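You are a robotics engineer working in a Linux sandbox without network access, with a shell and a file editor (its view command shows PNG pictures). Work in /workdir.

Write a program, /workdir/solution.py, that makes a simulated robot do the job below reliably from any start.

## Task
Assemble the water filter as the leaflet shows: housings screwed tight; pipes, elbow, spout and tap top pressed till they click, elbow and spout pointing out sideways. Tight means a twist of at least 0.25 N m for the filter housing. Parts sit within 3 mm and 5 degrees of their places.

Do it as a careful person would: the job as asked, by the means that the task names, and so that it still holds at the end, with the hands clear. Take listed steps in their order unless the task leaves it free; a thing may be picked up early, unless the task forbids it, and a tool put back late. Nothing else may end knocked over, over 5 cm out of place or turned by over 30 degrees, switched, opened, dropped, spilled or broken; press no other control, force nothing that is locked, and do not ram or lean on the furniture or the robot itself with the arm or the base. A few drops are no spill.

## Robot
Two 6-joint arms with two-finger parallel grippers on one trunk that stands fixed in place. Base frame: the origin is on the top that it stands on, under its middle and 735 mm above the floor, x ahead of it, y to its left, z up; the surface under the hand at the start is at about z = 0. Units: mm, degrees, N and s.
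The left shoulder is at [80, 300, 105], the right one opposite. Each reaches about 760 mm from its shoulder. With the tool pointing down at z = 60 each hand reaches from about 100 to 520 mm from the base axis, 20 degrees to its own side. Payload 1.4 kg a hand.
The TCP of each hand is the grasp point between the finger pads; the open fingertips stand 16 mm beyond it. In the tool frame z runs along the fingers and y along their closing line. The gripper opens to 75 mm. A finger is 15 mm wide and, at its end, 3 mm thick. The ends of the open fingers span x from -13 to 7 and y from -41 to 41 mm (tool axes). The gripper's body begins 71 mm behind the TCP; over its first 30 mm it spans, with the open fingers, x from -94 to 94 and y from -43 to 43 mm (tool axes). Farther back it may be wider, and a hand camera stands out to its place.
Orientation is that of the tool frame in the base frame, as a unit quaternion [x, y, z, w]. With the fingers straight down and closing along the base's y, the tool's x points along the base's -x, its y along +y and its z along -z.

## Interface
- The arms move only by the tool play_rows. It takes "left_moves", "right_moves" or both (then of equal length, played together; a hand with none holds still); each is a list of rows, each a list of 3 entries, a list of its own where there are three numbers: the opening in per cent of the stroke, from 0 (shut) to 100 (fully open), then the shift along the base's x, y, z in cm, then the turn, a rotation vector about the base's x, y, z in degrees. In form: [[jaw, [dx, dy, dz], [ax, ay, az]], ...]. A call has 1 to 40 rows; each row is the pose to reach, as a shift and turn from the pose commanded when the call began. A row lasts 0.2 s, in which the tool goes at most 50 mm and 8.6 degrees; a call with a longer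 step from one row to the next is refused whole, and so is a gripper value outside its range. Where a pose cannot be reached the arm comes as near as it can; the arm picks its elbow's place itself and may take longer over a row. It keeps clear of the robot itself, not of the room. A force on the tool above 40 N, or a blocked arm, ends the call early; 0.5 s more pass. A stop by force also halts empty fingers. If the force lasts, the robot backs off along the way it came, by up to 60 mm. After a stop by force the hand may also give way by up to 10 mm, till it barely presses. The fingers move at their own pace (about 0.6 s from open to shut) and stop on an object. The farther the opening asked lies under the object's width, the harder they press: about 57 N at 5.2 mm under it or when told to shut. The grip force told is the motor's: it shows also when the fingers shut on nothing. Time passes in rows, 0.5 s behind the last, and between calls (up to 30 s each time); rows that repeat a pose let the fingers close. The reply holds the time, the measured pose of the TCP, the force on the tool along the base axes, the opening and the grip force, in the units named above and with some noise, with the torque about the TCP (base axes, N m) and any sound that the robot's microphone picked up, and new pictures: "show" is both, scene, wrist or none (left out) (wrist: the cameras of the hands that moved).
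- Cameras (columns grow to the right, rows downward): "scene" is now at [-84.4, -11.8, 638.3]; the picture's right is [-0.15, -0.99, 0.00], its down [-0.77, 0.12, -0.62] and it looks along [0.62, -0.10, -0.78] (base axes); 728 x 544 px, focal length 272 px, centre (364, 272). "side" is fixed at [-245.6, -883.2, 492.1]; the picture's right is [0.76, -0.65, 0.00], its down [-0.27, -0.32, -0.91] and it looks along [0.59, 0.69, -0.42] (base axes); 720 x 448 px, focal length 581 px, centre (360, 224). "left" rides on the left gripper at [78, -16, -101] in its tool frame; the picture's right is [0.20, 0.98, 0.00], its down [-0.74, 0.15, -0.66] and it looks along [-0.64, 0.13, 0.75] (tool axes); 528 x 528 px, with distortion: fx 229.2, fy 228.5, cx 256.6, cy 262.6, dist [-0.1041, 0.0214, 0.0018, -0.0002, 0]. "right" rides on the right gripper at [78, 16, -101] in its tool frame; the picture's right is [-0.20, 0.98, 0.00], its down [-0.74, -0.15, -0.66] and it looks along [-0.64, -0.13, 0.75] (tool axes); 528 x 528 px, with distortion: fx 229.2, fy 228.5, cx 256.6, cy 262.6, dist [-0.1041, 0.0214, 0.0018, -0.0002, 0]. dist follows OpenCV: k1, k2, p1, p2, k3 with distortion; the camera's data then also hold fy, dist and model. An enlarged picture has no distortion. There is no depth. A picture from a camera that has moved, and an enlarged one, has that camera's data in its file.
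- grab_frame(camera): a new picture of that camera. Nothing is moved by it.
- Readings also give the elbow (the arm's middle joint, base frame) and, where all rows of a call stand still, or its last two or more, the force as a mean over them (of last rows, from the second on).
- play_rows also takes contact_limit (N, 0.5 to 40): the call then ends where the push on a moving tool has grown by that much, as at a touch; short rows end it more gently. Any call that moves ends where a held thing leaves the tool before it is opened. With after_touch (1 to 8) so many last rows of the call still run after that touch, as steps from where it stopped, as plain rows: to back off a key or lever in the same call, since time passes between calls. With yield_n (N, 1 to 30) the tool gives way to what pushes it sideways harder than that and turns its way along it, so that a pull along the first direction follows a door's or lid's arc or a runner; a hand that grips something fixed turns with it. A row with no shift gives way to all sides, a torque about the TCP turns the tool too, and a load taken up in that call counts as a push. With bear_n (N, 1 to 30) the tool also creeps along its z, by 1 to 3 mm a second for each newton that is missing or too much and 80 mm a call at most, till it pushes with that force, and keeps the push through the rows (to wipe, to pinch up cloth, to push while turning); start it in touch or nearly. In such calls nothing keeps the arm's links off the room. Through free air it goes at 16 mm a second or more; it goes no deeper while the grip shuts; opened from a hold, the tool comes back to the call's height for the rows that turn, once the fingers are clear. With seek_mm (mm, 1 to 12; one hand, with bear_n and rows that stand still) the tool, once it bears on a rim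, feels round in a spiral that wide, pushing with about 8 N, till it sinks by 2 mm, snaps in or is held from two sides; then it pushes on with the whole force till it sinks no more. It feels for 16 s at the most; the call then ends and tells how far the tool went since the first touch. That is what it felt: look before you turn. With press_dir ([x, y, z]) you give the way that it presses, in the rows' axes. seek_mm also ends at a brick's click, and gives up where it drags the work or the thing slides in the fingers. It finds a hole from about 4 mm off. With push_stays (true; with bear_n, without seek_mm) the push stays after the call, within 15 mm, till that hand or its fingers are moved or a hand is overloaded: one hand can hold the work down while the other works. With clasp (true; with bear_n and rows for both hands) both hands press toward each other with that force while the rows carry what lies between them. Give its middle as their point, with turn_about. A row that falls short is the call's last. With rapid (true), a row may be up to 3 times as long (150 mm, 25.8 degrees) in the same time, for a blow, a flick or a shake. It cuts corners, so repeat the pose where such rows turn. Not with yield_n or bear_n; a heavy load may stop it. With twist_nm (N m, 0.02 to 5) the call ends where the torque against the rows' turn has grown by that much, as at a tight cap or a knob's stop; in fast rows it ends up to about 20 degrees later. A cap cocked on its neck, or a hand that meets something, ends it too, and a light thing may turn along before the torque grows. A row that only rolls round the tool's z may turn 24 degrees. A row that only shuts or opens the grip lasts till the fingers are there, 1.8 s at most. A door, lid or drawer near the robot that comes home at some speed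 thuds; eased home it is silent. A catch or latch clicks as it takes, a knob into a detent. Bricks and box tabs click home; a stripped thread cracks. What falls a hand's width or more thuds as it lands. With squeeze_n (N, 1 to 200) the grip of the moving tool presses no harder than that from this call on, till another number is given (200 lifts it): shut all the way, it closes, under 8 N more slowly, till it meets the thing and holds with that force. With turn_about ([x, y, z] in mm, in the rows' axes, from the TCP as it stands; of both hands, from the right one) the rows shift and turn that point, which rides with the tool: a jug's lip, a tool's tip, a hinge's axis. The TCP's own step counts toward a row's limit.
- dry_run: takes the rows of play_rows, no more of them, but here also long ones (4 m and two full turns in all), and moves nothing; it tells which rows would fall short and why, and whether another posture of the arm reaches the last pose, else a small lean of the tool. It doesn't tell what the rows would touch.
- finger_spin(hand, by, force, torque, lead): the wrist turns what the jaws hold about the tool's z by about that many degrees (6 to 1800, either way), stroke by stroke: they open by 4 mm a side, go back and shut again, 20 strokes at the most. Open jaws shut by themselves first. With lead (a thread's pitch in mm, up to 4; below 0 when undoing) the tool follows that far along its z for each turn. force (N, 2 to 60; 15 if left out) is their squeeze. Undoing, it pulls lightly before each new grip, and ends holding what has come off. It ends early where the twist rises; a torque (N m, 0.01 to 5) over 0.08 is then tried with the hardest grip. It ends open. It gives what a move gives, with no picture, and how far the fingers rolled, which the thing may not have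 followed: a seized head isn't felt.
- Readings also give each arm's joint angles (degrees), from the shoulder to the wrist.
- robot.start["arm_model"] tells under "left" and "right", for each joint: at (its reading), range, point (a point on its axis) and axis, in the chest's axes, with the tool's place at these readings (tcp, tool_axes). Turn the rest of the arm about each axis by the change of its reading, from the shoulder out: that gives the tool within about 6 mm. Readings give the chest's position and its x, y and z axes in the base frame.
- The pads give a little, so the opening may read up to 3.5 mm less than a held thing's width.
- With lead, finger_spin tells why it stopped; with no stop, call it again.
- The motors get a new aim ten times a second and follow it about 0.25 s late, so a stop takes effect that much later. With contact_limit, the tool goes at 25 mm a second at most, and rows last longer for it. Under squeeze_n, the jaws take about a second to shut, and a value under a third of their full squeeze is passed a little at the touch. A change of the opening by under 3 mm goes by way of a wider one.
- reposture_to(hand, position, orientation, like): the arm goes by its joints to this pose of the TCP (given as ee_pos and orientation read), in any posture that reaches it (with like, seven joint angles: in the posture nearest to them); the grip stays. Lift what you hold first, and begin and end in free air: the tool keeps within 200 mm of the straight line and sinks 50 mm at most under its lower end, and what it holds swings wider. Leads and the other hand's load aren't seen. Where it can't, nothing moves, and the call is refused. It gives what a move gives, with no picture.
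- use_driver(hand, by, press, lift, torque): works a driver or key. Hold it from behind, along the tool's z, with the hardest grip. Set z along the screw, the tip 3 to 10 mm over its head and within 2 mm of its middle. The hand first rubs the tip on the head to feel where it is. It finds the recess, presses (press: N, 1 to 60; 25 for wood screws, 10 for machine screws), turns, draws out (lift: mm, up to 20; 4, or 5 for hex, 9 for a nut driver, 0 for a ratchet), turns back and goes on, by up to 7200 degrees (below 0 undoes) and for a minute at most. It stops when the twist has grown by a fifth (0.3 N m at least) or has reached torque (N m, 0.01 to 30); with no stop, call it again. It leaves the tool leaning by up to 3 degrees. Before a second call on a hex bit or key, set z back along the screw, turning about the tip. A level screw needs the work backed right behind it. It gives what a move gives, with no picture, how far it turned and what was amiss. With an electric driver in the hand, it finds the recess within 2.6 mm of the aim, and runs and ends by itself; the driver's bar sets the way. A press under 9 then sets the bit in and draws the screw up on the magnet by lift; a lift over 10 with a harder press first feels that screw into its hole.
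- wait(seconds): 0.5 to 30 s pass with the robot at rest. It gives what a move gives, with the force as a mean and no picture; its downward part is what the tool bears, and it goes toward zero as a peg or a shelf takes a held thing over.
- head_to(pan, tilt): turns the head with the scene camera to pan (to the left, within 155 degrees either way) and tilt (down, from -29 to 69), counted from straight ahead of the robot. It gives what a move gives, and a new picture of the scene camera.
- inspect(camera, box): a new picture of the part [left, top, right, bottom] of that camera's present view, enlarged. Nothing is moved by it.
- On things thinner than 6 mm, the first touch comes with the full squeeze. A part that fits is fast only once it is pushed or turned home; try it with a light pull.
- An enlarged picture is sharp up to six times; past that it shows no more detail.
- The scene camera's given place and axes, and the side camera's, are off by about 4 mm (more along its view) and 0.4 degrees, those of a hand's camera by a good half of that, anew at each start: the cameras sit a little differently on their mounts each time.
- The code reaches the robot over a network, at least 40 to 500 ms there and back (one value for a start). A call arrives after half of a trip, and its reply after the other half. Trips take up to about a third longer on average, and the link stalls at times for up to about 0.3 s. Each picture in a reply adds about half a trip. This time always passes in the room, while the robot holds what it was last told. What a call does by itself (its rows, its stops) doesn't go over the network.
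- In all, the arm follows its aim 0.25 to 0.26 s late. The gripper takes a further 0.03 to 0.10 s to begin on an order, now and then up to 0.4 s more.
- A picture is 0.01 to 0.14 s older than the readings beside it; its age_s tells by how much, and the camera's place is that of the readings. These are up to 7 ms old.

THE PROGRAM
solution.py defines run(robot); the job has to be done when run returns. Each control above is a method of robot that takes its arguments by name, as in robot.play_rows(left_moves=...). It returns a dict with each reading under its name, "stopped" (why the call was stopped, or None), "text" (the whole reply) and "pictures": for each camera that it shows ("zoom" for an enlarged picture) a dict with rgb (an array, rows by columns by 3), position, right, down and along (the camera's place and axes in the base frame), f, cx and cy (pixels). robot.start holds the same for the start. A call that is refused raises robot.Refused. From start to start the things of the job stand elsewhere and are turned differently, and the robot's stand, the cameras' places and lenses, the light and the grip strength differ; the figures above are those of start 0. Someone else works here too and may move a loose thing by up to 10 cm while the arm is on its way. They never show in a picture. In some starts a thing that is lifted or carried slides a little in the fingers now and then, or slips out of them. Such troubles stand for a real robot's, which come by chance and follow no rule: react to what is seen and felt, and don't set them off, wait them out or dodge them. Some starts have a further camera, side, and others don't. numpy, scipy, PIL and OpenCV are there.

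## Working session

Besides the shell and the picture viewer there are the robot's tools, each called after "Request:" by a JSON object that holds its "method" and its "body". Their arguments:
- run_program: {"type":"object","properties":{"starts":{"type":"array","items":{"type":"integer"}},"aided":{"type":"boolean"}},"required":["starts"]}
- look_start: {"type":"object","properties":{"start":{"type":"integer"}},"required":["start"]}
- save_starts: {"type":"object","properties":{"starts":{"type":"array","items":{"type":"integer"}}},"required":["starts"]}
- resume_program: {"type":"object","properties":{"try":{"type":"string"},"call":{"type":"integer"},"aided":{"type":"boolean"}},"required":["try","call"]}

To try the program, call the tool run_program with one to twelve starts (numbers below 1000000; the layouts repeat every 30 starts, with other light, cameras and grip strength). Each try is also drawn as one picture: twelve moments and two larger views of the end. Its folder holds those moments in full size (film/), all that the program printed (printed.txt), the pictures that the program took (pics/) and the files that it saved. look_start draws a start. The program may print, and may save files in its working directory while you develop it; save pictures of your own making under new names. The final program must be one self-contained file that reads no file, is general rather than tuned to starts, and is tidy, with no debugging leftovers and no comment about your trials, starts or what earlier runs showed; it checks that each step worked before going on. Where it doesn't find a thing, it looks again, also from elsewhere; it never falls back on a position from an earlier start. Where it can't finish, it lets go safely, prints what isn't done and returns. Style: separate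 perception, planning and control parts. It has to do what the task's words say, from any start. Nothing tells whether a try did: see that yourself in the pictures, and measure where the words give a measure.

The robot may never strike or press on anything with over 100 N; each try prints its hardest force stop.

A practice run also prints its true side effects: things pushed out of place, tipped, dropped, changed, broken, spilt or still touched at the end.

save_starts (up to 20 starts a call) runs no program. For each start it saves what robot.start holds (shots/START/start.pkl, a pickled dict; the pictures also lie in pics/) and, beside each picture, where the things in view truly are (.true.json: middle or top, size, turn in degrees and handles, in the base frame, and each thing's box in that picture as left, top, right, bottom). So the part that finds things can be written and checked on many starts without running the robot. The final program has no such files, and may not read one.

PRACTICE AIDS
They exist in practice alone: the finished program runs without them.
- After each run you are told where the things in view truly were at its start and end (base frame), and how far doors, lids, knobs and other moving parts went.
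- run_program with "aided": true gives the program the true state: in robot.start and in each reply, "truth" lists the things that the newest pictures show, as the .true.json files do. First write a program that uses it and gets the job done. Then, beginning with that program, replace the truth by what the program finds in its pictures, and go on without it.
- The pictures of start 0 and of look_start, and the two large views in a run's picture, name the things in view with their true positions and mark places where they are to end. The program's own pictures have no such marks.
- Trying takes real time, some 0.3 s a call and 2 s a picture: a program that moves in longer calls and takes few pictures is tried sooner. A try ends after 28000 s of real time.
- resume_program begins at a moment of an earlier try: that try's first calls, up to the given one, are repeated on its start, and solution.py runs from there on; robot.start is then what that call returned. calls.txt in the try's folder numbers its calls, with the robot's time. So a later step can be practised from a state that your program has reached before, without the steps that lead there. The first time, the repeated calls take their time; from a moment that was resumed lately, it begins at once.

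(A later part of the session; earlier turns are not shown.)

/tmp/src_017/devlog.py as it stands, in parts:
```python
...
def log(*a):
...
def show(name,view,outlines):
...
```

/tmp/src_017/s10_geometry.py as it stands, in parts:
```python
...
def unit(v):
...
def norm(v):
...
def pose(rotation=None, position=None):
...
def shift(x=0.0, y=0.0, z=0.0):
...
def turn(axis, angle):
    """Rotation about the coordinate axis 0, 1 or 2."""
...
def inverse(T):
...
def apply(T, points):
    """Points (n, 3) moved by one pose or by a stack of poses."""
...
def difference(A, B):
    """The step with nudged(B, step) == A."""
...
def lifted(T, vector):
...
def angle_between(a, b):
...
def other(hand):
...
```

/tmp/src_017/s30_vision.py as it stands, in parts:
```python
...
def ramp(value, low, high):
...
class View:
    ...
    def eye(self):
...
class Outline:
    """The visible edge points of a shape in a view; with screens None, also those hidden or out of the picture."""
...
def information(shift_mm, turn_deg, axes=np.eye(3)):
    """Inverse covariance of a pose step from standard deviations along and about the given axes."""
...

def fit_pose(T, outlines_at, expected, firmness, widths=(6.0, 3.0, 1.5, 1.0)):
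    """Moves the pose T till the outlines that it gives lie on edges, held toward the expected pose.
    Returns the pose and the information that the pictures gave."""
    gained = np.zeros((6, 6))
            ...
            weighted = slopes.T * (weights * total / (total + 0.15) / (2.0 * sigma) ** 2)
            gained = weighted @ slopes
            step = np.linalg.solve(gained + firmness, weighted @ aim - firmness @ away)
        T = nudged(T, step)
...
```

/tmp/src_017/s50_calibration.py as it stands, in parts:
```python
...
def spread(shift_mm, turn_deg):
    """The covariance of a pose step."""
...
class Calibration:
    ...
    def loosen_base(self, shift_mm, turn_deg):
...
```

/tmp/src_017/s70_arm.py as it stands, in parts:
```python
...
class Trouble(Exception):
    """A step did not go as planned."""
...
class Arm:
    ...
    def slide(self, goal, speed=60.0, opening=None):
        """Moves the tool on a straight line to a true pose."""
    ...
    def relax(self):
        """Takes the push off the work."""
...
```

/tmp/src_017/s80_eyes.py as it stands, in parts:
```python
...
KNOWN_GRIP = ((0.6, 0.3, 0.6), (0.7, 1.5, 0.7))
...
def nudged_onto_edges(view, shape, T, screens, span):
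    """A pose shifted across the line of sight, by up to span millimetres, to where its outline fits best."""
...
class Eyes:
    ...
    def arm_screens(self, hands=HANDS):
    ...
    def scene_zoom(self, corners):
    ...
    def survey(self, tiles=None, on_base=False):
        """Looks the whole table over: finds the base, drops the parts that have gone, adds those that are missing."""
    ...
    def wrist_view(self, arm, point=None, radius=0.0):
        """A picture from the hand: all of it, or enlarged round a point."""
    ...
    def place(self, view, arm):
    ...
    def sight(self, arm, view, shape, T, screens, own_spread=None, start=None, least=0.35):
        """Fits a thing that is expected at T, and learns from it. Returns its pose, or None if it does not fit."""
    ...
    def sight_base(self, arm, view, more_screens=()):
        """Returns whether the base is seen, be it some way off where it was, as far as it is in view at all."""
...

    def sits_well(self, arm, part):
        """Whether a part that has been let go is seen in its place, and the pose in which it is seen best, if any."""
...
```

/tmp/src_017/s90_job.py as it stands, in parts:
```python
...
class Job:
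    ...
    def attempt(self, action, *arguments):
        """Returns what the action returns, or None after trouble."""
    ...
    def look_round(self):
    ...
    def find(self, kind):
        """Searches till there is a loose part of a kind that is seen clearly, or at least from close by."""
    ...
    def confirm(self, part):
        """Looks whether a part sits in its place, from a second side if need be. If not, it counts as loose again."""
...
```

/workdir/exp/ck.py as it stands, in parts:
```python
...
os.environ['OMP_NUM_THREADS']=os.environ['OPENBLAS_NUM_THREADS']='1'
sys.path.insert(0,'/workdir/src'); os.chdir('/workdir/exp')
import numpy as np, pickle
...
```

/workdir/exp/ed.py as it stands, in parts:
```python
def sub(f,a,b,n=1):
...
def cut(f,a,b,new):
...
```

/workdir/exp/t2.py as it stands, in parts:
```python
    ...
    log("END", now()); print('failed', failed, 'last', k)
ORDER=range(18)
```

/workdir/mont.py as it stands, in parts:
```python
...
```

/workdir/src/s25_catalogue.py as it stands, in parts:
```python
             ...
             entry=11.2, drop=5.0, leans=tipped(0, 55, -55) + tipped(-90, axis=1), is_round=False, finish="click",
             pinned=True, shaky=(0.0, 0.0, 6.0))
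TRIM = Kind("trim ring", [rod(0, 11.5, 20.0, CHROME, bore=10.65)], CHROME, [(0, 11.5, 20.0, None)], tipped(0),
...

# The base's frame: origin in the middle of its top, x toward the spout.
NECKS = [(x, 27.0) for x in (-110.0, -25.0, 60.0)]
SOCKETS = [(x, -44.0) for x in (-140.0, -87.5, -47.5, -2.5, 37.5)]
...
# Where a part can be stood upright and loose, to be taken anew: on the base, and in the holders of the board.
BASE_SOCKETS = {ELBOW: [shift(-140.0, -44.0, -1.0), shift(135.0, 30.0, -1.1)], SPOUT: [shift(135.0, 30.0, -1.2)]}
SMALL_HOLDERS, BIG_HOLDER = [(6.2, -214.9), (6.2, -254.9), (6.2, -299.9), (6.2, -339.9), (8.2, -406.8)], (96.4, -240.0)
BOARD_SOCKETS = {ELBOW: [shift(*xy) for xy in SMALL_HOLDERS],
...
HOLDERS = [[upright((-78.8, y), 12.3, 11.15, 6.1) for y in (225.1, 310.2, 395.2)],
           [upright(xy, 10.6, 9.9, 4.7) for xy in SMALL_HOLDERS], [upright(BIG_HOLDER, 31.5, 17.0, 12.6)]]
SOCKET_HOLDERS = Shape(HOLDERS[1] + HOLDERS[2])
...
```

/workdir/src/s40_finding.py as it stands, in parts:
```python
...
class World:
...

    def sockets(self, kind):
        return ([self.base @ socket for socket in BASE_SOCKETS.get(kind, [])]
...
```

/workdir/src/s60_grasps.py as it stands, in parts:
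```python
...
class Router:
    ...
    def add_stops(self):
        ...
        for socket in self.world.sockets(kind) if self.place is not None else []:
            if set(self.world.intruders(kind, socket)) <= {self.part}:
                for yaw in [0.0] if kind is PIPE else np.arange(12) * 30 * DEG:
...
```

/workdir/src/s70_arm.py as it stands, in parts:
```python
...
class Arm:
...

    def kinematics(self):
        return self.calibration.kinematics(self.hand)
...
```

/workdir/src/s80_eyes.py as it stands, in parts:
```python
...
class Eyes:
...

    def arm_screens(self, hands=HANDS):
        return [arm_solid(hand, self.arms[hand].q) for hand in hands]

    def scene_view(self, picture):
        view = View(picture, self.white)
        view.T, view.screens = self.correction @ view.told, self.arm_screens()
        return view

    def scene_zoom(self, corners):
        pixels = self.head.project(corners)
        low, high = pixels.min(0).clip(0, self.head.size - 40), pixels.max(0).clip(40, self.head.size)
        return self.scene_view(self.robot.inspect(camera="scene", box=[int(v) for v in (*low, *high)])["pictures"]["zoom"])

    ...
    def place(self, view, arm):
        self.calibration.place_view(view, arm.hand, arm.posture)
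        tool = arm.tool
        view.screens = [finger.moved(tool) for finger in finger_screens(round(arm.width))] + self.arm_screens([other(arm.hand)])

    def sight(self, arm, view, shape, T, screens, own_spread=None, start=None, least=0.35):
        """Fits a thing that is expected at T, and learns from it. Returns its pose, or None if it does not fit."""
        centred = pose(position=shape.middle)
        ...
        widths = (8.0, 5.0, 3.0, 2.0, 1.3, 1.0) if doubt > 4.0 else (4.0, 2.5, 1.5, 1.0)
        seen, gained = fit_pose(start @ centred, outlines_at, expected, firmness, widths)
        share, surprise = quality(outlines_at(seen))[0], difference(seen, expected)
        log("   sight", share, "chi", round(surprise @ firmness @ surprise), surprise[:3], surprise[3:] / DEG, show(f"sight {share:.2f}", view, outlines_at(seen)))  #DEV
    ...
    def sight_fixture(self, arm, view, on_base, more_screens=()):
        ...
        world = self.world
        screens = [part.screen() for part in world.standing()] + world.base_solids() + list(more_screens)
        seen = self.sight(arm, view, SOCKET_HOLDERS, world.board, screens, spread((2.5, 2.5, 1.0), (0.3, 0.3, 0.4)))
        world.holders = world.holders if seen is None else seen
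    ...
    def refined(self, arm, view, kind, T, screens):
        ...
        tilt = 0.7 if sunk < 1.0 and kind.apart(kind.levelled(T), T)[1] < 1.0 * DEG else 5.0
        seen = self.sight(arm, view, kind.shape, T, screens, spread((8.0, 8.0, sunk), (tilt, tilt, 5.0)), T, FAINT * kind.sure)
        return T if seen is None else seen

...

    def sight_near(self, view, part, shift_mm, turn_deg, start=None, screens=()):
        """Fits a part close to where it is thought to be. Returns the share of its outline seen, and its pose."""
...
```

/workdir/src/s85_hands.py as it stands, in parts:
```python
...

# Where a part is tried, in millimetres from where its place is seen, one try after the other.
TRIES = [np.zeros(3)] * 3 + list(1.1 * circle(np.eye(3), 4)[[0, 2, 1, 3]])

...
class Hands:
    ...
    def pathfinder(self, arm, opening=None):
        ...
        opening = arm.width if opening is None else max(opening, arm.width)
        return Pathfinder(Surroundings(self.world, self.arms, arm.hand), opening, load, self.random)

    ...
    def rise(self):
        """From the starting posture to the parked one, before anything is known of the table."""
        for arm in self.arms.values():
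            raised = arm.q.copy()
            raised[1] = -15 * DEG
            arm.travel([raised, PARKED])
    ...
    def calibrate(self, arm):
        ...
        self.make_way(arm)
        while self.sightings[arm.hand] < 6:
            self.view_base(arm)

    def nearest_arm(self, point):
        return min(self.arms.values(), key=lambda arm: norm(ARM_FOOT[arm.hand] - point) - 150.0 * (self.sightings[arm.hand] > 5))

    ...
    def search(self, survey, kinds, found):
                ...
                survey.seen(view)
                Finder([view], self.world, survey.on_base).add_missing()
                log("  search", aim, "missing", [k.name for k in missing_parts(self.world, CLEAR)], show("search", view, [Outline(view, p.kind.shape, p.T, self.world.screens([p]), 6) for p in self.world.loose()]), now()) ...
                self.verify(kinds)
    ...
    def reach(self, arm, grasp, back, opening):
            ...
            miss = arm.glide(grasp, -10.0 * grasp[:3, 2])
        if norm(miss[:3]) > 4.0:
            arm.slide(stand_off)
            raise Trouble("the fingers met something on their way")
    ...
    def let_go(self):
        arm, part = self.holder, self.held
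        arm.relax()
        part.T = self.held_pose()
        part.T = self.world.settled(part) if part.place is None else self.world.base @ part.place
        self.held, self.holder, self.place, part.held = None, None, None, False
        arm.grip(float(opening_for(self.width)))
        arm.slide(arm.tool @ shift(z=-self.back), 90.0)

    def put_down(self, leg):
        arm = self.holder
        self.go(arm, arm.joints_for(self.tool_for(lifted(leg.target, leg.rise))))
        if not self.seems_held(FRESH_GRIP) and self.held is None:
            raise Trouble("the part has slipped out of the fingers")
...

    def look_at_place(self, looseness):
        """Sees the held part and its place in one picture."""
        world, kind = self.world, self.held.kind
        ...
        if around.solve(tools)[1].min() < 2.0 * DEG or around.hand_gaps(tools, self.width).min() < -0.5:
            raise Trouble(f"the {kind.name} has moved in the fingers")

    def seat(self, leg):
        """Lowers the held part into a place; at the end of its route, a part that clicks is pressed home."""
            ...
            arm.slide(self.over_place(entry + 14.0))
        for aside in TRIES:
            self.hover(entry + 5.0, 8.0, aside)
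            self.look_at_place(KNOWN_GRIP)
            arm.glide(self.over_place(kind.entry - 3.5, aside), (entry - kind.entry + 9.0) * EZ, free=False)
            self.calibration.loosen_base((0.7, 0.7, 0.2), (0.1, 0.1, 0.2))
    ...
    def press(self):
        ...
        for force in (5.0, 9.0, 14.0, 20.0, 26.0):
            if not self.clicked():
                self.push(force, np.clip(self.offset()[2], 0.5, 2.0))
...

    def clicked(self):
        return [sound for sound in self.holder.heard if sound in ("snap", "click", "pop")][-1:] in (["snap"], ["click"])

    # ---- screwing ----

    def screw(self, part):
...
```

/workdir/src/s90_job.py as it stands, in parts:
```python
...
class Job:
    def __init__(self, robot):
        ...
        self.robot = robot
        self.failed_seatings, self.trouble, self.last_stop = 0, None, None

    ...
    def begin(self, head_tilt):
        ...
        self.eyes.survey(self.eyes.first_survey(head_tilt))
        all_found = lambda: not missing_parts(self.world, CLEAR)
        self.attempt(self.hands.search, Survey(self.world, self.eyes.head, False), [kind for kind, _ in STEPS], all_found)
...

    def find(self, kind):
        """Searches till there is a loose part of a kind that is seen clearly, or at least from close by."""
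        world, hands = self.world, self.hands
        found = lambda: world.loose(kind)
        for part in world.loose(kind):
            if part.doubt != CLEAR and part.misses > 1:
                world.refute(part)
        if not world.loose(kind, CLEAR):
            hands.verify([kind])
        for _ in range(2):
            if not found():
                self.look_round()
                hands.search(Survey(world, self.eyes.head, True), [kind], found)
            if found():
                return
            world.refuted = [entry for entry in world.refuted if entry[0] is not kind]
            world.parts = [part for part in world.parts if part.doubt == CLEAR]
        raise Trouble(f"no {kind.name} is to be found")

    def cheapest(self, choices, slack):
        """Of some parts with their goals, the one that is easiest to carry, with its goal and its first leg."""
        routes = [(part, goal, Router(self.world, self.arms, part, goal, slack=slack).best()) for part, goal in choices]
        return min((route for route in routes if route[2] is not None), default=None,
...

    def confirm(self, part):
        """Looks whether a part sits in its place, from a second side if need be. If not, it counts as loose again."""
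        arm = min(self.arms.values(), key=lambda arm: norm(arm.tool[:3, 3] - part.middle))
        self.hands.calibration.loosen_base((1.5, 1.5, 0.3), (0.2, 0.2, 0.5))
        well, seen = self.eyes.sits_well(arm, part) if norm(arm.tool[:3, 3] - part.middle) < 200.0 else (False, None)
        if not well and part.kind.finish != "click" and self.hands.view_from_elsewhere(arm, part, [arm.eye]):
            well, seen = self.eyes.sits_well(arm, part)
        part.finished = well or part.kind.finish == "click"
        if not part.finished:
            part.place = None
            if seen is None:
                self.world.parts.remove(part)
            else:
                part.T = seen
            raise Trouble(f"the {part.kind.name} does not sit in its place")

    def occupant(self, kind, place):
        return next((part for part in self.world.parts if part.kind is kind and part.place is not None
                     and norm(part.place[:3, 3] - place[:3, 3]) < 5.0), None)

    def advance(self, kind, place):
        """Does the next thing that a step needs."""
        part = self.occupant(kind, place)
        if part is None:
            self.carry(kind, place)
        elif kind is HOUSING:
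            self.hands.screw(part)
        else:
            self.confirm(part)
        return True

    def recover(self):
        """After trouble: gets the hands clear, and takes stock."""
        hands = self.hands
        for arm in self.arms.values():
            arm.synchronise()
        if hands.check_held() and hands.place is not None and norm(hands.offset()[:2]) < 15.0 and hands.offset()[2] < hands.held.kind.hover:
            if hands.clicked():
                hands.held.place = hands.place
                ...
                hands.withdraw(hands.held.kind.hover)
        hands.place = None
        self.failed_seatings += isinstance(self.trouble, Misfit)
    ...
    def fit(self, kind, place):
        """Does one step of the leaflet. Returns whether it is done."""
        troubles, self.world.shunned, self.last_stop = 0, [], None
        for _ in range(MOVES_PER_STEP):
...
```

```bash
cd /workdir && cat > /tmp/e2.py <<'E'
import sys; sys.path.insert(0,'/workdir/exp')
from ed import *
f='s25_catalogue.py'
sub(f,"[shift(-140.0, -44.0, -1.0), shift(135.0, 30.0, -1.1)]","[shift(-140.0, -44.0, 1.0), shift(135.0, 30.0, -1.1)]")
sub(f,'''             pinned=True, shaky=(0.0, 0.0, 6.0))''','''             pinned=True, shaky=(0.0, 0.0, 6.0),
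             body=[rod(0, 13.9, 3.9, GREEN), rod(13.9, 37.7, 7.4, GREEN), rod((5, 0, 29), (26.5, 0, 29), 5.35, GREEN)])''')
sub(f,"""SMALL_HOLDERS, BIG_HOLDER = [(6.2, -214.9), (6.2, -254.9), (6.2, -299.9), (6.2, -339.9), (8.2, -406.8)], (96.4, -240.0)""",
"""SMALL_HOLDERS = [(6.2, -214.9), (6.2, -254.9), (6.2, -299.9), (6.2, -339.9), (8.2, -406.8)]""")
sub(f,"upright(BIG_HOLDER,","upright((96.4, -240.0),")

f='s30_vision.py'
sub(f,'''def fit_pose(T, outlines_at, expected, firmness, widths=(6.0, 3.0, 1.5, 1.0)):
    """Moves the pose T till the outlines that it gives lie on edges, held toward the expected pose.
    Returns the pose and the information that the pictures gave."""''','''def depth_blur(view, point, share):
    """The covariance of an error in the distance of a point, as a share of it, which a picture cannot reveal."""
    error = np.r_[share * (point - view.eye), 0.0, 0.0, 0.0]
    return np.outer(error, error)


def fit_pose(T, outlines_at, expected, firmness, widths=(6.0, 3.0, 1.5, 1.0), blur=np.zeros((6, 6))):
    """Moves the pose T till the outlines that it gives lie on edges, held toward the expected pose.
    Returns the pose and the information that the pictures gave, which is limited by the covariance blur."""''')
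sub(f,'''            gained = weighted @ slopes
''','''            weighted = np.linalg.solve(np.eye(6) + weighted @ slopes @ blur, weighted)
            gained = weighted @ slopes
''')

f='s40_finding.py'
sub(f,'''    def sockets(self, kind):''','''    def fixture_screens(self, on_base):
        return self.screens(base=False) if on_base else [part.screen() for part in self.standing()] + self.base_solids()

    def sockets(self, kind):''')

f='s80_eyes.py'
sub(f,'''    def arm_screens(self, hands=HANDS):
        return [arm_solid(hand, self.arms[hand].q) for hand in hands]
''','''    def arm_screens(self, hands=HANDS):
        return [arm_solid(hand, self.arms[hand].q) for hand in hands]

    def finger_screens(self, arm):
        tool = arm.tool
        return [finger.moved(tool) for finger in finger_screens(round(arm.width))]

    def close_screens(self, arm):
        """An arm as it truly stands, with its fingers in detail."""
        kinematics = arm.kinematics()
        return [arm_solid(arm.hand, arm.q + kinematics.offsets).subset(slice(-1)).moved(kinematics.footing)] + self.finger_screens(arm)
''')
sub(f,'''        tool = arm.tool
        view.screens = [finger.moved(tool) for finger in finger_screens(round(arm.width))] + self.arm_screens([other(arm.hand)])
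''','''        view.screens = self.finger_screens(arm) + self.arm_screens([other(arm.hand)])
''')
sub(f,'''own_spread=None, start=None, least=0.35):
        """Fits a thing that is expected at T, and learns from it. Returns its pose, or None if it does not fit."""''',
'''own_spread=None, start=None, least=0.35, size_error=0.0):
        """Fits a thing that is expected at T, and learns from it. Returns its pose, or None if it does not fit."""''')
sub(f,'''expected, firmness, widths)
        share, surprise''','''expected, firmness, widths,
                                depth_blur(view, expected[:3, 3], size_error))
        share, surprise''')
sub(f,'''        screens = [part.screen() for part in world.standing()] + world.base_solids() + list(more_screens)
''','''        screens = world.fixture_screens(on_base) + list(more_screens)
''')
sub(f,'''        seen = self.sight(arm, view, kind.shape, T, screens, spread((8.0, 8.0, sunk), (tilt, tilt, 5.0)), T, FAINT * kind.sure)
''','''        seen = self.sight(arm, view, kind.shape, T, screens, spread((8.0, 8.0, sunk), (tilt, tilt, 5.0)), T, FAINT * kind.sure,
                          0.025 if kind.colour == CHROME else 0.008)
''')
sub(f,'''    def sight_near(self, view''','''    def align(self, view, on_base, point, more_screens):
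        """Shifts a view till the base, or else the board's holders, appear round a point where they are thought to be.
        Returns whether they are seen."""
        shape, T = BASE if on_base else SOCKET_HOLDERS, self.world.fixture(on_base)
        screens, centre = self.world.fixture_screens(on_base) + list(more_screens), pose(position=point)
        outlines_at = lambda M: [Outline(view, shape, M @ inverse(centre) @ T, screens)]
        start = nudged_onto_edges(view, shape, T, screens, 14.0) @ inverse(T) @ centre
        seen = fit_pose(start, outlines_at, centre, information(6.0, 0.5), (5.0, 3.0, 2.0, 1.3, 1.0))[0]
        share, evidence = quality(outlines_at(seen))
        log("   aligned", share, evidence, difference(seen, centre)[:3], difference(seen, centre)[3:] / DEG)  #DEV
        view.T = centre @ inverse(seen) @ view.T
        return share > 0.42 and evidence > 12.0

    def sight_held_twice(self, arm, views, kind, grip):
        """Fits the part in the fingers to the hand's own view and to one from another side.
        Returns its pose in the camera's frame, or None if the second view does not show it."""
        shape, frame, screens = kind.shape, arm.camera_frame, self.world.screens()
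        T, pivot = frame @ grip, inverse(grip) @ shift(z=8.0)
        outlines_at = lambda M: [Outline(view, shape, M @ inverse(pivot), screens) for view in views]
        depth, firmness = unit(T[:3, 3] - views[0].eye), information((3.5, 1.5, 3.5), (3.0, 5.0, 3.0), frame[:3, :3])
        fits = [fit_pose(lifted(T, away * depth) @ pivot, outlines_at, T @ pivot, firmness, (4.0, 2.5, 1.5, 1.0, 1.0))[0]
                for away in (0.0, 2.0, -2.0, 4.5, -4.5)]
        seen = max(fits, key=lambda M: quality(outlines_at(M))[1])
        own, second = (quality([outline])[0] for outline in outlines_at(seen))
        N = seen @ inverse(pivot); d = difference(N, T); log("   TWICE", kind.name[:5], own, second, "along", d[:3] @ depth, self.world.base[:3, :3].T @ d[:3], self.world.base[:3, :3].T @ d[3:] / DEG, show(f"second {second:.2f}", views[1], [outlines_at(seen)[1], Outline(views[1], BASE, self.world.base, self.world.screens(base=False), 9)]))  #DEV
        return inverse(frame) @ seen @ inverse(pivot) if min(own, second) > 0.62 * kind.sure else None

    def sight_near(self, view''')

f='s85_hands.py'
sub(f,'''# Where a part is tried, in millimetres from where its place is seen, one try after the other.
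TRIES = [np.zeros(3)] * 3 + list(1.1 * circle(np.eye(3), 4)[[0, 2, 1, 3]])''',
'''# Where a part is tried, one try after the other: millimetres away from the hand's camera, and across.
TRIES = [(0.0, 0.0)] * 3 + [(1.6, 0.0), (-1.6, 0.0), (0.0, 1.4), (0.0, -1.4)]''')
sub(f,'''        return Pathfinder(Surroundings(self.world, self.arms, arm.hand), opening, load, self.random)''',
'''        carried = [] if self.holder in (None, arm) else [self.held.kind.body.moved(self.held_pose())]
        return Pathfinder(Surroundings(self.world, self.arms, arm.hand, more=carried), opening, load, self.random)''')
sub(f,'''        if norm(miss[:3]) > 4.0:
''','''        if norm(miss[:2]) > 4.5 or abs(miss[2]) > (7.0 if brushing else 4.5):
''')
sub(f,'''        arm, part = self.holder, self.held
        arm.relax()
        part.T = self.held_pose()
''','''        arm, part = self.holder, self.held
        snapped = part.place is not None and part.kind.finish == "click"
        if snapped:
            self.push(3.0, 0.0)
        else:
            arm.relax()
        part.T = self.held_pose()
''')
sub(f,'''        arm.slide(arm.tool @ shift(z=-self.back), 90.0)

    def put_down''','''        arm.slide(arm.tool @ shift(z=-self.back), 90.0)
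        if snapped and not arm.clicked():
            part.place = None
            raise Trouble(f"the {part.kind.name} has come loose again")

    def put_down''')
cut(f,'    def clicked(self):','    # ---- screwing','')
sub(f,"self.clicked()","self.holder.clicked()",0)
sub('s90_job.py',"hands.clicked()","hands.holder.clicked()",0)
sub('s70_arm.py','''    def kinematics(self):''','''    def clicked(self):
        """Whether a catch has been heard to take, and not to come undone since."""
        return [sound for sound in self.heard if sound in ("snap", "click", "pop")][-1:] in (["snap"], ["click"])

    def kinematics(self):''')
sub(f,'''    def look_at_place(self, looseness):
        """Sees the held part and its place in one picture."""''','''    def witness_cost(self, eye):
        """How poorly the held part's distance from the hand's camera can be told from a second place; 1 is too poorly."""
        points = apply(self.held_pose(), self.held.kind.hull)
        screens = self.world.screens() + self.eyes.close_screens(self.holder)
        seen = ~np.any([screen.hide(points, eye) for screen in screens], 0)
        share = np.average(seen, weights=1.0 / (self.held.kind.hull[:, 2] + 15.0))
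        parallax = angle_between(*(place - self.held_pose()[:3, 3] for place in (eye, self.holder.eye)))
        return ramp(share, 0.8, 0.25) + ramp(parallax, 50 * DEG, 18 * DEG)

    def second_views(self, by_hand):
        """Views of the held part over its place from another side: from the head, then from the free hand."""
        kind, arm = self.held.kind, self.arms[other(self.holder.hand)]
        middle, radius = apply(self.held_pose(), kind.shape.middle * 0.8), max(80.0, kind.shape.reach + 25.0)
        log("   head cost", self.witness_cost(self.eyes.head.eye))  #DEV
        if self.witness_cost(self.eyes.head.eye) < 0.7:
            yield self.eyes.scene_zoom(middle + 0.7 * radius * np.array(list(itertools.product((-1, 1), repeat=3))))
        if by_hand and self.is_calibrated(arm):
            postures, eyes = self.pathfinder(arm).viewpoints(middle, (radius + 130.0, 420.0), [], 25.0)
            costs = np.array([self.witness_cost(eye) for eye in eyes[:40]])
            order = np.argsort(costs + 0.12 * np.abs(postures[:40] - arm.q).max(1))
            log("   hand costs", np.sort(costs)[:4])  #DEV
            if self.go_to_any(arm, postures[order[costs[order] < 1.0]]):
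                view = self.eyes.wrist_view(arm, middle, radius)
                self.park(arm)
                yield view

    def cross_check(self, view, by_hand):
        """One camera tells distances poorly: fits the held part again, with a second view besides the hand's own."""
        kind, T = self.held.kind, self.held_pose()
        for second in self.second_views(by_hand):
            second.screens = self.eyes.close_screens(self.holder)
            if self.eyes.align(second, self.on_base, T[:3, 3], [kind.shape.opaque.moved(T).grown(2.0)]):
                grip = self.eyes.sight_held_twice(self.holder, [view, second], kind, self.grip)
                if grip is not None:
                    self.grip = grip
                    return

    def look_at_place(self, looseness):
        """Sees the held part and its place in one picture, which it returns."""''')
sub(f,'''            raise Trouble(f"the {kind.name} has moved in the fingers")
''','''            raise Trouble(f"the {kind.name} has moved in the fingers")
        return view
''')
sub(f,'''        for aside in TRIES:
            self.hover(entry + 5.0, 8.0, aside)
            self.look_at_place(KNOWN_GRIP)
''','''        away = unit((self.place[:3, 3] - apply(inverse(self.fixture), arm.eye)) * (1.0, 1.0, 0.0))
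        for count, (beyond, across) in enumerate(TRIES):
            aside = beyond * away + across * np.cross(EZ, away)
            self.hover(entry + 5.0, 8.0, aside)
            view = self.look_at_place(KNOWN_GRIP)
            if count in (1, 2) or kind.finish == "click":
                self.cross_check(view, count in (1, 2) or (leg.final and kind in (ELBOW, SPOUT)))
''')
sub(f,'''        while self.sightings[arm.hand] < 6:
            self.view_base(arm)
''','''        while not self.is_calibrated(arm):
            self.view_base(arm)

    def is_calibrated(self, arm):
        return self.sightings[arm.hand] >= 6
''')
sub(f,"150.0 * (self.sightings[arm.hand] > 5))","150.0 * self.is_calibrated(arm))")
sub(f,'''                Finder([view], self.world, survey.on_base).add_missing()
''','''                known = list(self.world.parts)
                Finder([view], self.world, survey.on_base).add_missing()
                for part in self.world.loose():
                    part.doubt = part.doubt if part in known else UNCHECKED
''')

f='s90_job.py'
sub(f,'''        all_found = lambda''','''        for arm in self.arms.values():
            self.attempt(self.hands.calibrate, arm)
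        all_found = lambda''')
cut(f,'    def find(self, kind):','    def cheapest','''    def find(self, kind):
        """Searches till a loose part of a kind is seen clearly. Once the whole table has been searched, one that
        shows faintly even from close by will do."""
        world, hands = self.world, self.hands
        found = lambda: world.loose(kind, CLEAR)
        for part in world.loose(kind):
            if part.doubt != CLEAR and part.misses > 1:
                world.refute(part)
        if not found():
            hands.verify([kind])
        for _ in range(2):
            if not found() and not (self.searched and world.loose(kind)):
                self.look_round()
                hands.search(Survey(world, self.eyes.head, True), [kind], found)
                self.searched = True
            if world.loose(kind):
                return
            world.refuted = [entry for entry in world.refuted if entry[0] is not kind]
            world.parts = [part for part in world.parts if part.doubt == CLEAR]
        raise Trouble(f"no {kind.name} is to be found")

''')
sub(f,"self.failed_seatings, self.trouble, self.last_stop = 0, None, None","self.failed_seatings, self.trouble, self.last_stop, self.searched = 0, None, None, False")
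sub(f,"troubles, self.world.shunned, self.last_stop = 0, [], None","troubles, self.world.shunned, self.last_stop, self.searched = 0, [], None, False")
cut(f,'        if hands.check_held() and hands.place is not None and norm','        hands.place = None','''        if hands.check_held() and hands.place is not None:
            if hands.holder.clicked():
                hands.held.place = hands.place
                hands.let_go()
            elif norm(hands.offset()[:2]) < 15.0 and hands.offset()[2] < hands.held.kind.hover:
                hands.withdraw(hands.held.kind.hover)
''')
E
python3 /tmp/e2.py && python3 build.py dev exp/t2.py && python3 exp/lint.py | tail -5; cat src/devlog.py | cut -c1-180
```

```text
3446 lines
unused local points witness_cost
unused local slack cheapest
never used ['deadline', 'restore', 'run']
unknown attrs ['CDLL', 'LOCK_EX', 'LOCK_NB', 'Refused', 'STEP', 'environ', 'equations', 'flock', 'format_exc', 'grab_frame', 'head_to', 'inspect', 'mallopt', 'play_rows', 'reposture_to', 'truth', 'vertices']
long lines 32
import numpy as np, cv2, time, os, pickle, resource
from PIL import Image
_F=[None,0,None]
def fmt(a):
    if isinstance(a,np.ndarray): return '['+' '.join(f'{v:.2f}' if abs(v)<10 else f'{v:.1f}' for v in a.ravel())+']'
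    if isinstance(a,(float,np.floating)): return f'{a:.2f}'
    if isinstance(a,(list,tuple)): return '('+' '.join(fmt(x) for x in a)+')'
    return str(a)
def log(*a):
    if _F[0] is None: _F[0]=open('log.txt','w')
    print(*[fmt(x) for x in a],file=_F[0],flush=True)
def show(name,view,outlines):
    _F[1]+=1
    im=view.rgb.copy()
    for o in outlines:
        k=view.f[0]/o.view.f[0]
        for p,v in zip(o.pixels,o.support()):
            cv2.circle(im,tuple(np.round(((p+.5)*k-.5)*8).astype(int).tolist()),7,(0,255,0) if v>.4 else (255,0,255),-1,cv2.LINE_AA,3)
    cv2.putText(im,f'{_F[1]} {name}',(3,16),0,.55,(255,255,0),2)
    os.makedirs('dbg',exist_ok=True); Image.fromarray(im).save(f'dbg/{_F[1]:03d}.jpg',quality=85)
    return f'#{_F[1]}'
class Tap:
    def __init__(self,robot,calls=0):
        self._r=robot; self.calls=calls; self.start=robot.start; self.Refused=robot.Refused; self.time=0.; self.deadline=1e9; self.truth=None; _F[2]=self
    def __getattr__(self,name):
        f=getattr(self._r,name)
        def call(**kw):
            if self.time>self.deadline and name=='inspect': raise TimeoutError()
            self.calls+=1
            r=f(**kw); self.time=r.get('time',self.time); self.truth=r.get('truth')
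            if name not in('inspect','grab_frame','head_to'):
                extra=[l[:230] for l in r['text'].split('\n') if l.strip() and not l.startswith(('left_','right_','chest','head ','time','left joints allow','right joints allow','s
                if extra: log('   TEXT',self.calls,extra)
            return r
        return call
def now():
    t=_F[2]
    return f'[call {t.calls} t {t.time:.0f} cpu {time.process_time():.0f} mem {resource.getrusage(0).ru_maxrss//1024}]' if t else ''
def _named(g):
    out={}
    for k,v in g.items():
        if isinstance(v,type) and v.__module__==g['View'].__module__ or type(v).__name__ in('Kind','Shape','Block','Rods','Obstacles') or k=='PARKED': out[k]=v
    return out
def checkpoint(job,g):
    if _F[2] is None: return
    ids={id(v):k for k,v in _named(g).items()}; ids[id(_F[2])]='robot'
    class P(pickle.Pickler):
        def persistent_id(s,o): return ids.get(id(o),'none' if type(o) is dict and o is getattr(job.eyes.head,'_made',None) else None)
    os.makedirs('ck',exist_ok=True)
    with open(f'ck/{_F[2].calls}.pkl','wb') as f: P(f).dump(job)
def restore(path,g,robot):
    names=_named(g); names['robot']=robot; names['none']={}
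    class U(pickle.Unpickler):
        def persistent_load(s,k): return names[k]
    return U(open(path,'rb')).load()
```

```bash
cd /workdir && cat > /tmp/e3.py <<'E'
import sys; sys.path.insert(0,'/workdir/exp')
from ed import *
f='s85_hands.py'
sub(f,"def second_views(self, by_hand):","def second_views(self, by_head, by_hand):")
sub(f,"        if self.witness_cost(self.eyes.head.eye) < 0.7:","        if by_head and self.witness_cost(self.eyes.head.eye) < 0.7:")
sub(f,"def cross_check(self, view, by_hand):","def cross_check(self, view, by_head, by_hand):")
sub(f,"self.second_views(by_hand)","self.second_views(by_head, by_hand)")
sub(f,'''            if count in (1, 2) or kind.finish == "click":
                self.cross_check(view, count in (1, 2) or (leg.final and kind in (ELBOW, SPOUT)))
''','''            self.cross_check(view, by_head=count == 1 or (kind.finish == "click" and count != 2),
                             by_hand=count in (1, 2) or (leg.final and kind in POINTERS))
''')
sub('s25_catalogue.py','''
# The base's frame''','''POINTERS = (ELBOW, SPOUT)

# The base's frame''')
f='s60_grasps.py'
sub(f,'''            if set(self.world.intruders(kind, socket)) <= {self.part}:''','''            if norm(socket[:3, 3] - self.place[:3, 3]) > 15.0 and set(self.world.intruders(kind, socket)) <= {self.part}:''')
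f='s80_eyes.py'
sub(f,'''    def sits_well(self''','''    def turned_by(self, arm, part):
        """By what angle a part that is fast in its socket points beside where it should; None if it is not seen."""
        view = self.wrist_view(arm, part.middle, max(part.kind.shape.reach + 15.0, 75.0))
        self.sight_base(arm, view)
        share, T = max((self.sight_near(view, part, (0.4, 0.4, 0.8), (0.5, 0.5, 20.0), part.T @ turn(2, angle * DEG))
                        for angle in (0.0, -6.0, 6.0, -15.0, 15.0, -28.0, 28.0)), key=lambda fit: fit[0])
        outline = Outline(view, part.kind.shape, T, self.world.screens([part]))
        log("  TURNED", part.kind.name, share, outline.share, difference(T, part.T)[2], difference(T, part.T)[5] / DEG, show("turned", view, [outline]))  #DEV
        return difference(T, part.T)[5] if share > 0.8 * part.kind.sure and outline.share > 0.6 else None

    def sits_well(self''')
f='s90_job.py'
cut(f,'    def confirm(self, part):','    def occupant','''    def confirm(self, part):
        """Looks whether a part sits in its place, from a second side if need be. If not, it counts as loose again."""
        arm = min(self.arms.values(), key=lambda arm: norm(arm.tool[:3, 3] - part.middle))
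        self.hands.calibration.loosen_base((1.5, 1.5, 0.3), (0.2, 0.2, 0.5))
        at_hand = norm(arm.tool[:3, 3] - part.middle) < 200.0
        if part.kind.finish == "click":
            well, seen = self.points_right(arm, part, at_hand) if part.kind in POINTERS else (True, None)
        else:
            well, seen = self.eyes.sits_well(arm, part) if at_hand else (False, None)
            if not well and self.hands.view_from_elsewhere(arm, part, [arm.eye]):
                well, seen = self.eyes.sits_well(arm, part)
        part.finished = well
        if not well:
            part.place = None
            if seen is None:
                self.world.parts.remove(part)
            else:
                part.T = seen
            raise Trouble(f"the {part.kind.name} does not sit in its place")

    def points_right(self, arm, part, at_hand):
        """Whether a part that has clicked points where it should, unless two looks deny it; and its pose."""
        eyes, angles = [arm.eye], []
        for count in range(3):
            if (count or not at_hand) and not self.hands.view_from_elsewhere(arm, part, eyes):
                break
            eyes.append(arm.eye)
            angles += [angle for angle in [self.eyes.turned_by(arm, part)] if angle is not None]
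            if len(angles) == 2 or (angles and abs(angles[0]) < 3.0 * DEG):
                break
        astray = len(angles) == 2 and abs(np.mean(angles)) > 5.0 * DEG and np.ptp(angles) < abs(np.mean(angles))
        return not astray, part.T @ turn(2, np.mean(angles or 0.0))

''')
E
python3 /tmp/e3.py && cat > exp/t5.py <<'E'
E
python3 - <<'E'
s=open('/workdir/exp/t2.py').read()
s=s.replace("ORDER=range(18)","")
s+='''
def cross_both(self, view, by_head, by_hand):
    kind, T, first = self.held.kind, self.held_pose(), None
    for n, second in enumerate(self.second_views(True, True)):
        second.screens = self.eyes.close_screens(self.holder)
        if self.eyes.align(second, self.on_base, T[:3, 3], [kind.shape.opaque.moved(T).grown(2.0)]):
            grip = self.eyes.sight_held_twice(self.holder, [view, second], kind, self.grip)
            first = grip if first is None else first
    if first is not None: self.grip = first
Hands.cross_check = cross_both
ORDER=[14,16]
'''
open('/workdir/exp/t5.py','w').write(s)
E
python3 build.py dev exp/t5.py && python3 exp/lint.py | head -3 && cd exp && OMP_NUM_THREADS=1 timeout 500 python3 plan6.py 15,17 0 25 2>&1 | tail -12
```

```text
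3485 lines
unused local key genexpr
unused local key lambda
unused local axis tipped
  4 base [482.   1.] yaw -11  Xroute [432. -99.  18.] up[0. 0. 1.] yb-97 7s
15 trim ring bad 1 of 25 legs [ 1 23  1] slack 1 26s
17 tap top bad 0 of 25 legs [ 0 12 13] slack 2 22s
```

Request:
{"method": "run_program", "body": {"starts": [10,14], "aided": true}}

```text
start 10: the program ran to its end; ended at 486 s after 326 calls; force stops 0; side effects: none; picture: runs/018_start10/film.png
truly, at the start (base frame, mm): filter base middle [350.0, 102.0, 43.0], turned -90.0 degrees; red seal ring middle [270.0, -123.0, 23.0], turned -90.0 degrees; white sediment cartridge middle [183.0, 396.0, 50.0], turned -153.0 degrees; grey top guide middle [545.0, 459.0, 24.0], turned 153.0 degrees; red seal ring middle [270.0, -208.0, 23.0], turned -90.0 degrees; black carbon cartridge middle [222.0, 228.0, 62.0], turned 153.0 degrees; grey top guide middle [263.0, 452.0, 24.0], turned 83.0 degrees; red seal ring middle [270.0, -293.0, 23.0], turned -90.0 degrees; orange resin cartridge middle [414.0, 310.0, 62.0], turned -18.0 degrees; grey top guide middle [518.0, 352.0, 24.0], turned 165.0 degrees; chrome trim ring middle [373.0, -265.0, 18.0], turned -146.0 degrees; filter housing middle [463.0, 497.0, 72.0], turned -94.0 degrees; filter housing middle [183.0, 510.0, 60.0], turned 100.0 degrees; filter housing middle [282.0, 547.0, 72.0], turned 168.0 degrees; blue link pipe middle [453.0, -115.0, 30.0], turned -10.0 degrees; blue link pipe middle [381.0, -383.0, 7.0], turned 68.0 degrees
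truly, at the end (base frame, mm): filter base middle [350.0, 102.0, 43.0], turned -90.0 degrees; red seal ring middle [270.0, -123.0, 23.0], turned -90.0 degrees; white sediment cartridge middle [183.0, 396.0, 50.0], turned -153.0 degrees; grey top guide middle [545.0, 459.0, 24.0], turned 153.0 degrees; red seal ring middle [270.0, -208.0, 23.0], turned -90.0 degrees; black carbon cartridge middle [222.0, 228.0, 62.0], turned 153.0 degrees; grey top guide middle [263.0, 452.0, 24.0], turned 84.0 degrees; red seal ring middle [270.0, -293.0, 23.0], turned -90.0 degrees; orange resin cartridge middle [414.0, 310.0, 62.0], turned -18.0 degrees; grey top guide middle [518.0, 352.0, 24.0], turned 165.0 degrees; chrome trim ring middle [373.0, -265.0, 18.0], turned -146.0 degrees; filter housing middle [463.0, 497.0, 72.0], turned -94.0 degrees; filter housing middle [183.0, 510.0, 60.0], turned 100.0 degrees; filter housing middle [282.0, 547.0, 72.0], turned 168.0 degrees; blue link pipe middle [453.0, -115.0, 30.0], turned -10.0 degrees; blue link pipe middle [381.0, -383.0, 7.0], turned 68.0 degrees
failed [16] last 16

start 14: the program ran to its end; ended at 584 s after 233 calls; force stops 0; side effects: none; picture: runs/018_start14/film.png
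truly, at the start (base frame, mm): filter base middle [350.0, -98.0, 43.0], turned -90.0 degrees; red seal ring middle [270.0, -323.0, 23.0], turned -90.0 degrees; white sediment cartridge middle [183.0, 282.0, 50.0], turned 155.0 degrees; grey top guide middle [437.0, 313.0, 24.0], turned 69.0 degrees; red seal ring middle [270.0, -408.0, 23.0], turned -90.0 degrees; black carbon cartridge middle [310.0, 315.0, 62.0], turned 60.0 degrees; grey top guide middle [404.0, 160.0, 24.0], turned 13.0 degrees; red seal ring middle [270.0, -493.0, 23.0], turned -90.0 degrees; orange resin cartridge middle [279.0, 395.0, 50.0], turned -93.0 degrees; grey top guide middle [200.0, 203.0, 12.0], turned 139.0 degrees; chrome trim ring middle [498.0, -603.0, 6.0], turned -135.0 degrees; filter housing middle [509.0, 40.0, 72.0], turned 156.0 degrees; filter housing middle [183.0, 50.0, 60.0], turned -154.0 degrees; filter housing middle [534.0, 207.0, 72.0], turned 73.0 degrees; blue link pipe middle [465.0, -205.0, 30.0], turned -98.0 degrees; blue link pipe middle [496.0, -336.0, 30.0], turned 104.0 degrees
truly, at the end (base frame, mm): filter base middle [350.0, -98.0, 43.0], turned -90.0 degrees; red seal ring middle [270.0, -323.0, 23.0], turned -90.0 degrees; white sediment cartridge middle [183.0, 282.0, 50.0], turned 155.0 degrees; grey top guide middle [437.0, 313.0, 24.0], turned 69.0 degrees; red seal ring middle [270.0, -408.0, 23.0], turned -90.0 degrees; black carbon cartridge middle [310.0, 315.0, 62.0], turned 60.0 degrees; grey top guide middle [404.0, 160.0, 24.0], turned 13.0 degrees; red seal ring middle [270.0, -493.0, 23.0], turned -90.0 degrees; orange resin cartridge middle [279.0, 395.0, 50.0], turned -93.0 degrees; grey top guide middle [200.0, 203.0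, 12.0], turned 139.0 degrees; chrome trim ring middle [498.0, -603.0, 6.0], turned -135.0 degrees; filter housing middle [509.0, 40.0, 72.0], turned 156.0 degrees; filter housing middle [183.0, 50.0, 60.0], turned -154.0 degrees; filter housing middle [534.0, 207.0, 72.0], turned 73.0 degrees; blue link pipe middle [465.0, -205.0, 30.0], turned -98.0 degrees; blue link pipe middle [496.0, -336.0, 30.0], turned 104.0 degrees
failed [] last 16
```

```bash
cd /workdir; for s in 10 14; do echo == $s; grep -E "STEP|TWICE|aligned|cost|TROUBLE|entered|TURNED|TRUTH|Error|Traceback|FAILED|LOST|leg|snap|pop|gripped|onward" runs/018_start$s/log.txt | cut -c1-170 | head -70; done
```

```text
== 10
STEP 14 elbow [call 44 t 125 cpu 26 mem 327]
  leg right 22.77 stop tilt 45 > 45 w 34.00 at [348.1 -423.1 6.44] [call 44 t 125 cpu 31 mem 327]
   gripped 32.10 of 34.00
  onward 10.71 stop [383.9 -33.5 45.8] [0.00 -0.00 1.00]
   head cost 0.15
   aligned 0.81 343.08 [-0.53 -0.45 0.84] [0.11 0.16 -0.24]
   TWICE elbow 0.62 0.61 along -1.82 [1.14 1.17 1.60] [1.52 -1.46 -0.88] #27
   hand costs [0.00 0.00 0.00 0.00]
   aligned 0.77 224.86 [0.27 -1.41 0.23] [0.06 0.24 -0.24]
   TWICE elbow 0.63 0.71 along -2.04 [1.59 0.76 1.81] [0.93 -2.15 -0.64] #28
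  entered [-0.58 0.24 9.17] of 11.20
  leg right 16.14 stop tilt 15 > 15 w 14.80 at [375.8 -38.3 64.9] [call 66 t 175 cpu 42 mem 327]
   gripped 13.60 of 14.80
  onward 14.39 stop [359.1 -239.0 12.0] [0.00 0.00 1.00]
   head cost 1.07
   hand costs [0.58 0.67 0.68 0.68]
   aligned 0.68 160.19 [-1.78 2.11 -0.67] [-0.38 -0.25 -0.23]
   TWICE elbow 0.52 0.58 along -0.39 [-0.34 0.21 0.19] [0.49 -0.01 -0.31] #36
  entered [-0.92 -0.01 8.18] of 11.20
  leg right 5.01 final tilt 45 > 45 w 14.80 at [359.8 -229.7 31.3] [call 86 t 232 cpu 58 mem 327]
   gripped 13.60 of 14.80
  onward 4.20 final [308.8 241.2 45.8] [0.00 0.00 1.00]
   head cost 1.00
   hand costs [0.10 0.30 0.30 0.36]
   aligned 0.43 27.46 [-0.42 3.14 -0.63] [0.43 -0.50 -0.64]
   TWICE elbow 0.48 0.42 along -2.50 [2.20 -0.40 1.27] [-0.04 6.47 3.29] #46
  entered [0.29 0.80 8.60] of 11.20
   TEXT 107 (heard: snap)
  TURNED elbow 0.59 0.81 0.45 -0.83 #48
STEP 16 spout [call 111 t 289 cpu 62 mem 327]
 TROUBLE there is no way to bring the spout to its place [call 115 t 304 cpu 66 mem 410]
 TROUBLE there is no way to bring the spout to its place [call 130 t 319 cpu 68 mem 410]
 TROUBLE there is no way to bring the spout to its place [call 145 t 333 cpu 71 mem 410]
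 TROUBLE there is no way to bring the spout to its place [call 160 t 348 cpu 74 mem 410]
 TROUBLE there is no way to bring the spout to its place [call 175 t 361 cpu 77 mem 410]
 TROUBLE there is no way to bring the spout to its place [call 190 t 374 cpu 80 mem 410]
 TROUBLE there is no way to bring the spout to its place [call 205 t 387 cpu 83 mem 410]
 TROUBLE there is no way to bring the spout to its place [call 220 t 399 cpu 86 mem 410]
 TROUBLE there is no way to bring the spout to its place [call 235 t 412 cpu 89 mem 410]
 TROUBLE there is no way to bring the spout to its place [call 250 t 425 cpu 92 mem 410]
 TROUBLE there is no way to bring the spout to its place [call 265 t 438 cpu 95 mem 410]
 TROUBLE there is no way to bring the spout to its place [call 280 t 451 cpu 98 mem 410]
 TROUBLE there is no way to bring the spout to its place [call 295 t 464 cpu 101 mem 410]
 TROUBLE there is no way to bring the spout to its place [call 310 t 477 cpu 104 mem 410]
FAILED 16
TRUTH base (350.00 102.00 43.00) -90.00 0 | cartr [-126, -128, 19] y-117 t0 | pipe [217, 103, -13] y80 t0 | pipe [485, 31, -36] y158 t90 | ring [367, 23, -25] y-56 t0 | h
== 14
STEP 14 elbow [call 96 t 274 cpu 49 mem 324]
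  leg right 23.18 stop tilt 9 > 9 w 7.80 at [183.6 -244.9 6.23] [call 96 t 274 cpu 52 mem 324]
   gripped 6.40 of 7.80
  onward 19.74 stop [196.2 -569.8 7.35] [-0.08 1.00 0.00]
  leg right 13.07 stop tilt 45 > 45 w 34.00 at [170.9 -569.7 6.62] [call 111 t 324 cpu 63 mem 324]
   gripped 32.20 of 34.00
  onward 10.25 stop [379.3 -238.4 45.8] [0.00 -0.00 1.00]
 TROUBLE the elbow has moved in the fingers [call 124 t 361 cpu 71 mem 324]
  onward 15.26 stop [379.3 -238.4 45.9] [0.00 -0.00 1.00]
   head cost 0.36
   aligned 0.81 321.21 [-0.05 0.10 0.07] [0.12 0.13 0.14]
   TWICE elbow 0.68 0.71 along -1.77 [0.47 0.12 1.70] [0.04 0.15 -0.05] #63
   hand costs [0.00 0.00 0.00 0.00]
   aligned 0.68 194.54 [-1.23 -0.95 0.09] [0.23 0.13 -0.22]
   TWICE elbow 0.64 0.73 along -1.82 [0.65 -0.49 1.73] [-0.73 -0.23 0.35] #64
  entered [0.03 -0.58 7.35] of 11.20
  leg right 1.98 final tilt 15 > 15 w 34.00 at [369.7 -238.5 64.9] [call 156 t 414 cpu 80 mem 324]
   gripped 32.40 of 34.00
  onward 0.36 final [305.9 37.0 45.8] [0.00 -0.00 1.00]
   head cost 2.00
   hand costs [0.72 0.77 0.85 0.93]
   aligned 0.71 388.61 [0.74 -0.96 0.75] [0.15 -0.17 0.04]
   TWICE elbow 0.56 0.61 along -2.70 [-0.54 -1.71 2.02] [1.63 0.22 -0.11] #72
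  entered [-0.35 0.66 10.7] of 11.20
   TEXT 178 (heard: snap)
  TURNED elbow 0.61 0.87 0.35 -0.78 #74
STEP 16 spout [call 182 t 467 cpu 83 mem 324]
  leg right 12.26 stop tilt 27 > 27 w 10.00 at [157.8 -396.6 10.5] [call 182 t 467 cpu 84 mem 416]
   gripped 8.90 of 10.00
  onward 10.04 stop [218.6 -610.0 14.4] [0.00 -1.00 -0.05]
  leg right 3.04 final tilt 33 > 60 w 10.00 at [129.0 -581.8 9.75] [call 197 t 501 cpu 86 mem 416]
   gripped 9.10 of 10.00
  onward 1.42 final [377.7 -238.4 46.0] [-0.00 -0.00 1.00]
   head cost 1.03
   hand costs [0.00 0.00 0.00 0.00]
   aligned 0.76 239.54 [-0.29 -0.53 -0.60] [-0.07 0.27 -0.23]
   TWICE spout 0.39 0.44 along -4.72 [0.42 -3.96 2.61] [0.16 -1.02 1.69] #84
  entered [-0.93 0.28 12.8] of 14.00
   TEXT 222 (heard: snap)
  TURNED spout 0.57 0.70 -0.55 -4.15 #86
  TURNED spout 0.39 1.00 0.94 3.12 #88
TRUTH base (350.00 -98.00 43.00) -90.00 0 | cartr [-413, -40, 19] y150 t0 | pipe [107, 115, -13] y-8 t0 | pipe [238, 146, -13] y-166 t0 | ring [505, 148, -37] y-45 t0 | h
```

```bash
cd /workdir && grep -h TRUTH runs/018_start1[04]/log.txt | tr '|' '\n' | grep -E "spout|elbow|TRUTH"; cat exp/why.py | cut -c1-220; grep -n "examined spout\|survey" runs/018_start10/log.txt | head -4 | cut -c1-600; python3 mont.py v/m.png 3 520 runs/018_start14/dbg/0{84,86,88}.jpg runs/018_start10/dbg/0{27,46}.jpg runs/018_start10/dbg/050.jpg
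```

```text
TRUTH base (350.00 102.00 43.00) -90.00 0 
TRUTH base (350.00 -98.00 43.00) -90.00 0 
from ck import *
import glob
def at(run,step):
    for l in open(f'/workdir/runs/{run}/log.txt'):
        if l.startswith(f'STEP {step} '): call=l.split('[call ')[1].split()[0]
    job=load(f'{run}/ck/{call}.pkl')
    for a in job.arms.values(): a.q=PARKED
    return job
def full(o):
    while not o.checked.all(): o.check(np.zeros(len(o.grasps)),400)
    return np.nonzero(o.cost<NEVER)[0]
def tilts(o,ok):
    if not len(ok): return ''
    t=angle_between(o.tool(ok)[:,:3,2],-EZ)/DEG
    return f'tilt {t.min():.0f}..{t.max():.0f} mincost {o.cost[ok].min():.1f}'
if __name__=='__main__':
    job=at(sys.argv[1],int(sys.argv[2])); W=job.world; kind,place=STEPS[int(sys.argv[2])]
    print('base',W.base[:3,3],math.atan2(W.base[1,0],W.base[0,0])/DEG,'place',(W.base@place)[:3,3],'yb',W.board[1,3])
    for p in W.loose(kind):
        print('part',p.middle,'up',p.T[2,:3]); R=Router(W,job.arms,p,W.base@place); print(route(R))
        for h in HANDS:
            for n,o in (('first',R.first[h]),('last',R.last[h])):
                ok=full(o); print('  ',h,n,len(o.cost),len(ok),tilts(o,ok))
2:survey (hous[285,545,72]0.55 hous[466,495,72]0.54 hous[186,507,61]0.50 oran[419,309,61]0.80 seal[274,-209,22]0.82 seal[274,-294,22]0.83 seal[274,-124,22]0.81 elbo[348,-423,6]0.72 link[385,-384,6]0.59 link[457,-116,29]0.60 tap[404,-335,23]0.58 whit[187,394,51]0.73 blac[226,227,61]0.88 spou[510,126,21]0.61 trim[378,-266,17]0.64 top[267,451,23]0.75 top[550,458,23]0.78 top[523,351,23]0.70) missing ()
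101:   examined spout (1.24) moved [-1.68 1.89 -0.08] 0.67
104:survey (hous[285,545,72]0.55 hous[466,495,72]0.54 hous[186,507,61]0.50 oran[419,309,61]0.80 seal[274,-209,22]0.82 seal[274,-294,22]0.83 seal[274,-124,22]0.81 link[385,-384,6]0.59 link[457,-116,29]0.60 tap[404,-335,23]0.58 whit[187,394,51]0.73 blac[226,227,61]0.88 spou[508,128,21]0.61 trim[378,-266,17]0.64 top[267,451,23]0.75 top[550,458,23]0.78 top[523,351,23]0.70) missing ()
107:   examined spout (1.38) moved [-4.28 -2.57 2.86] 2.90
```

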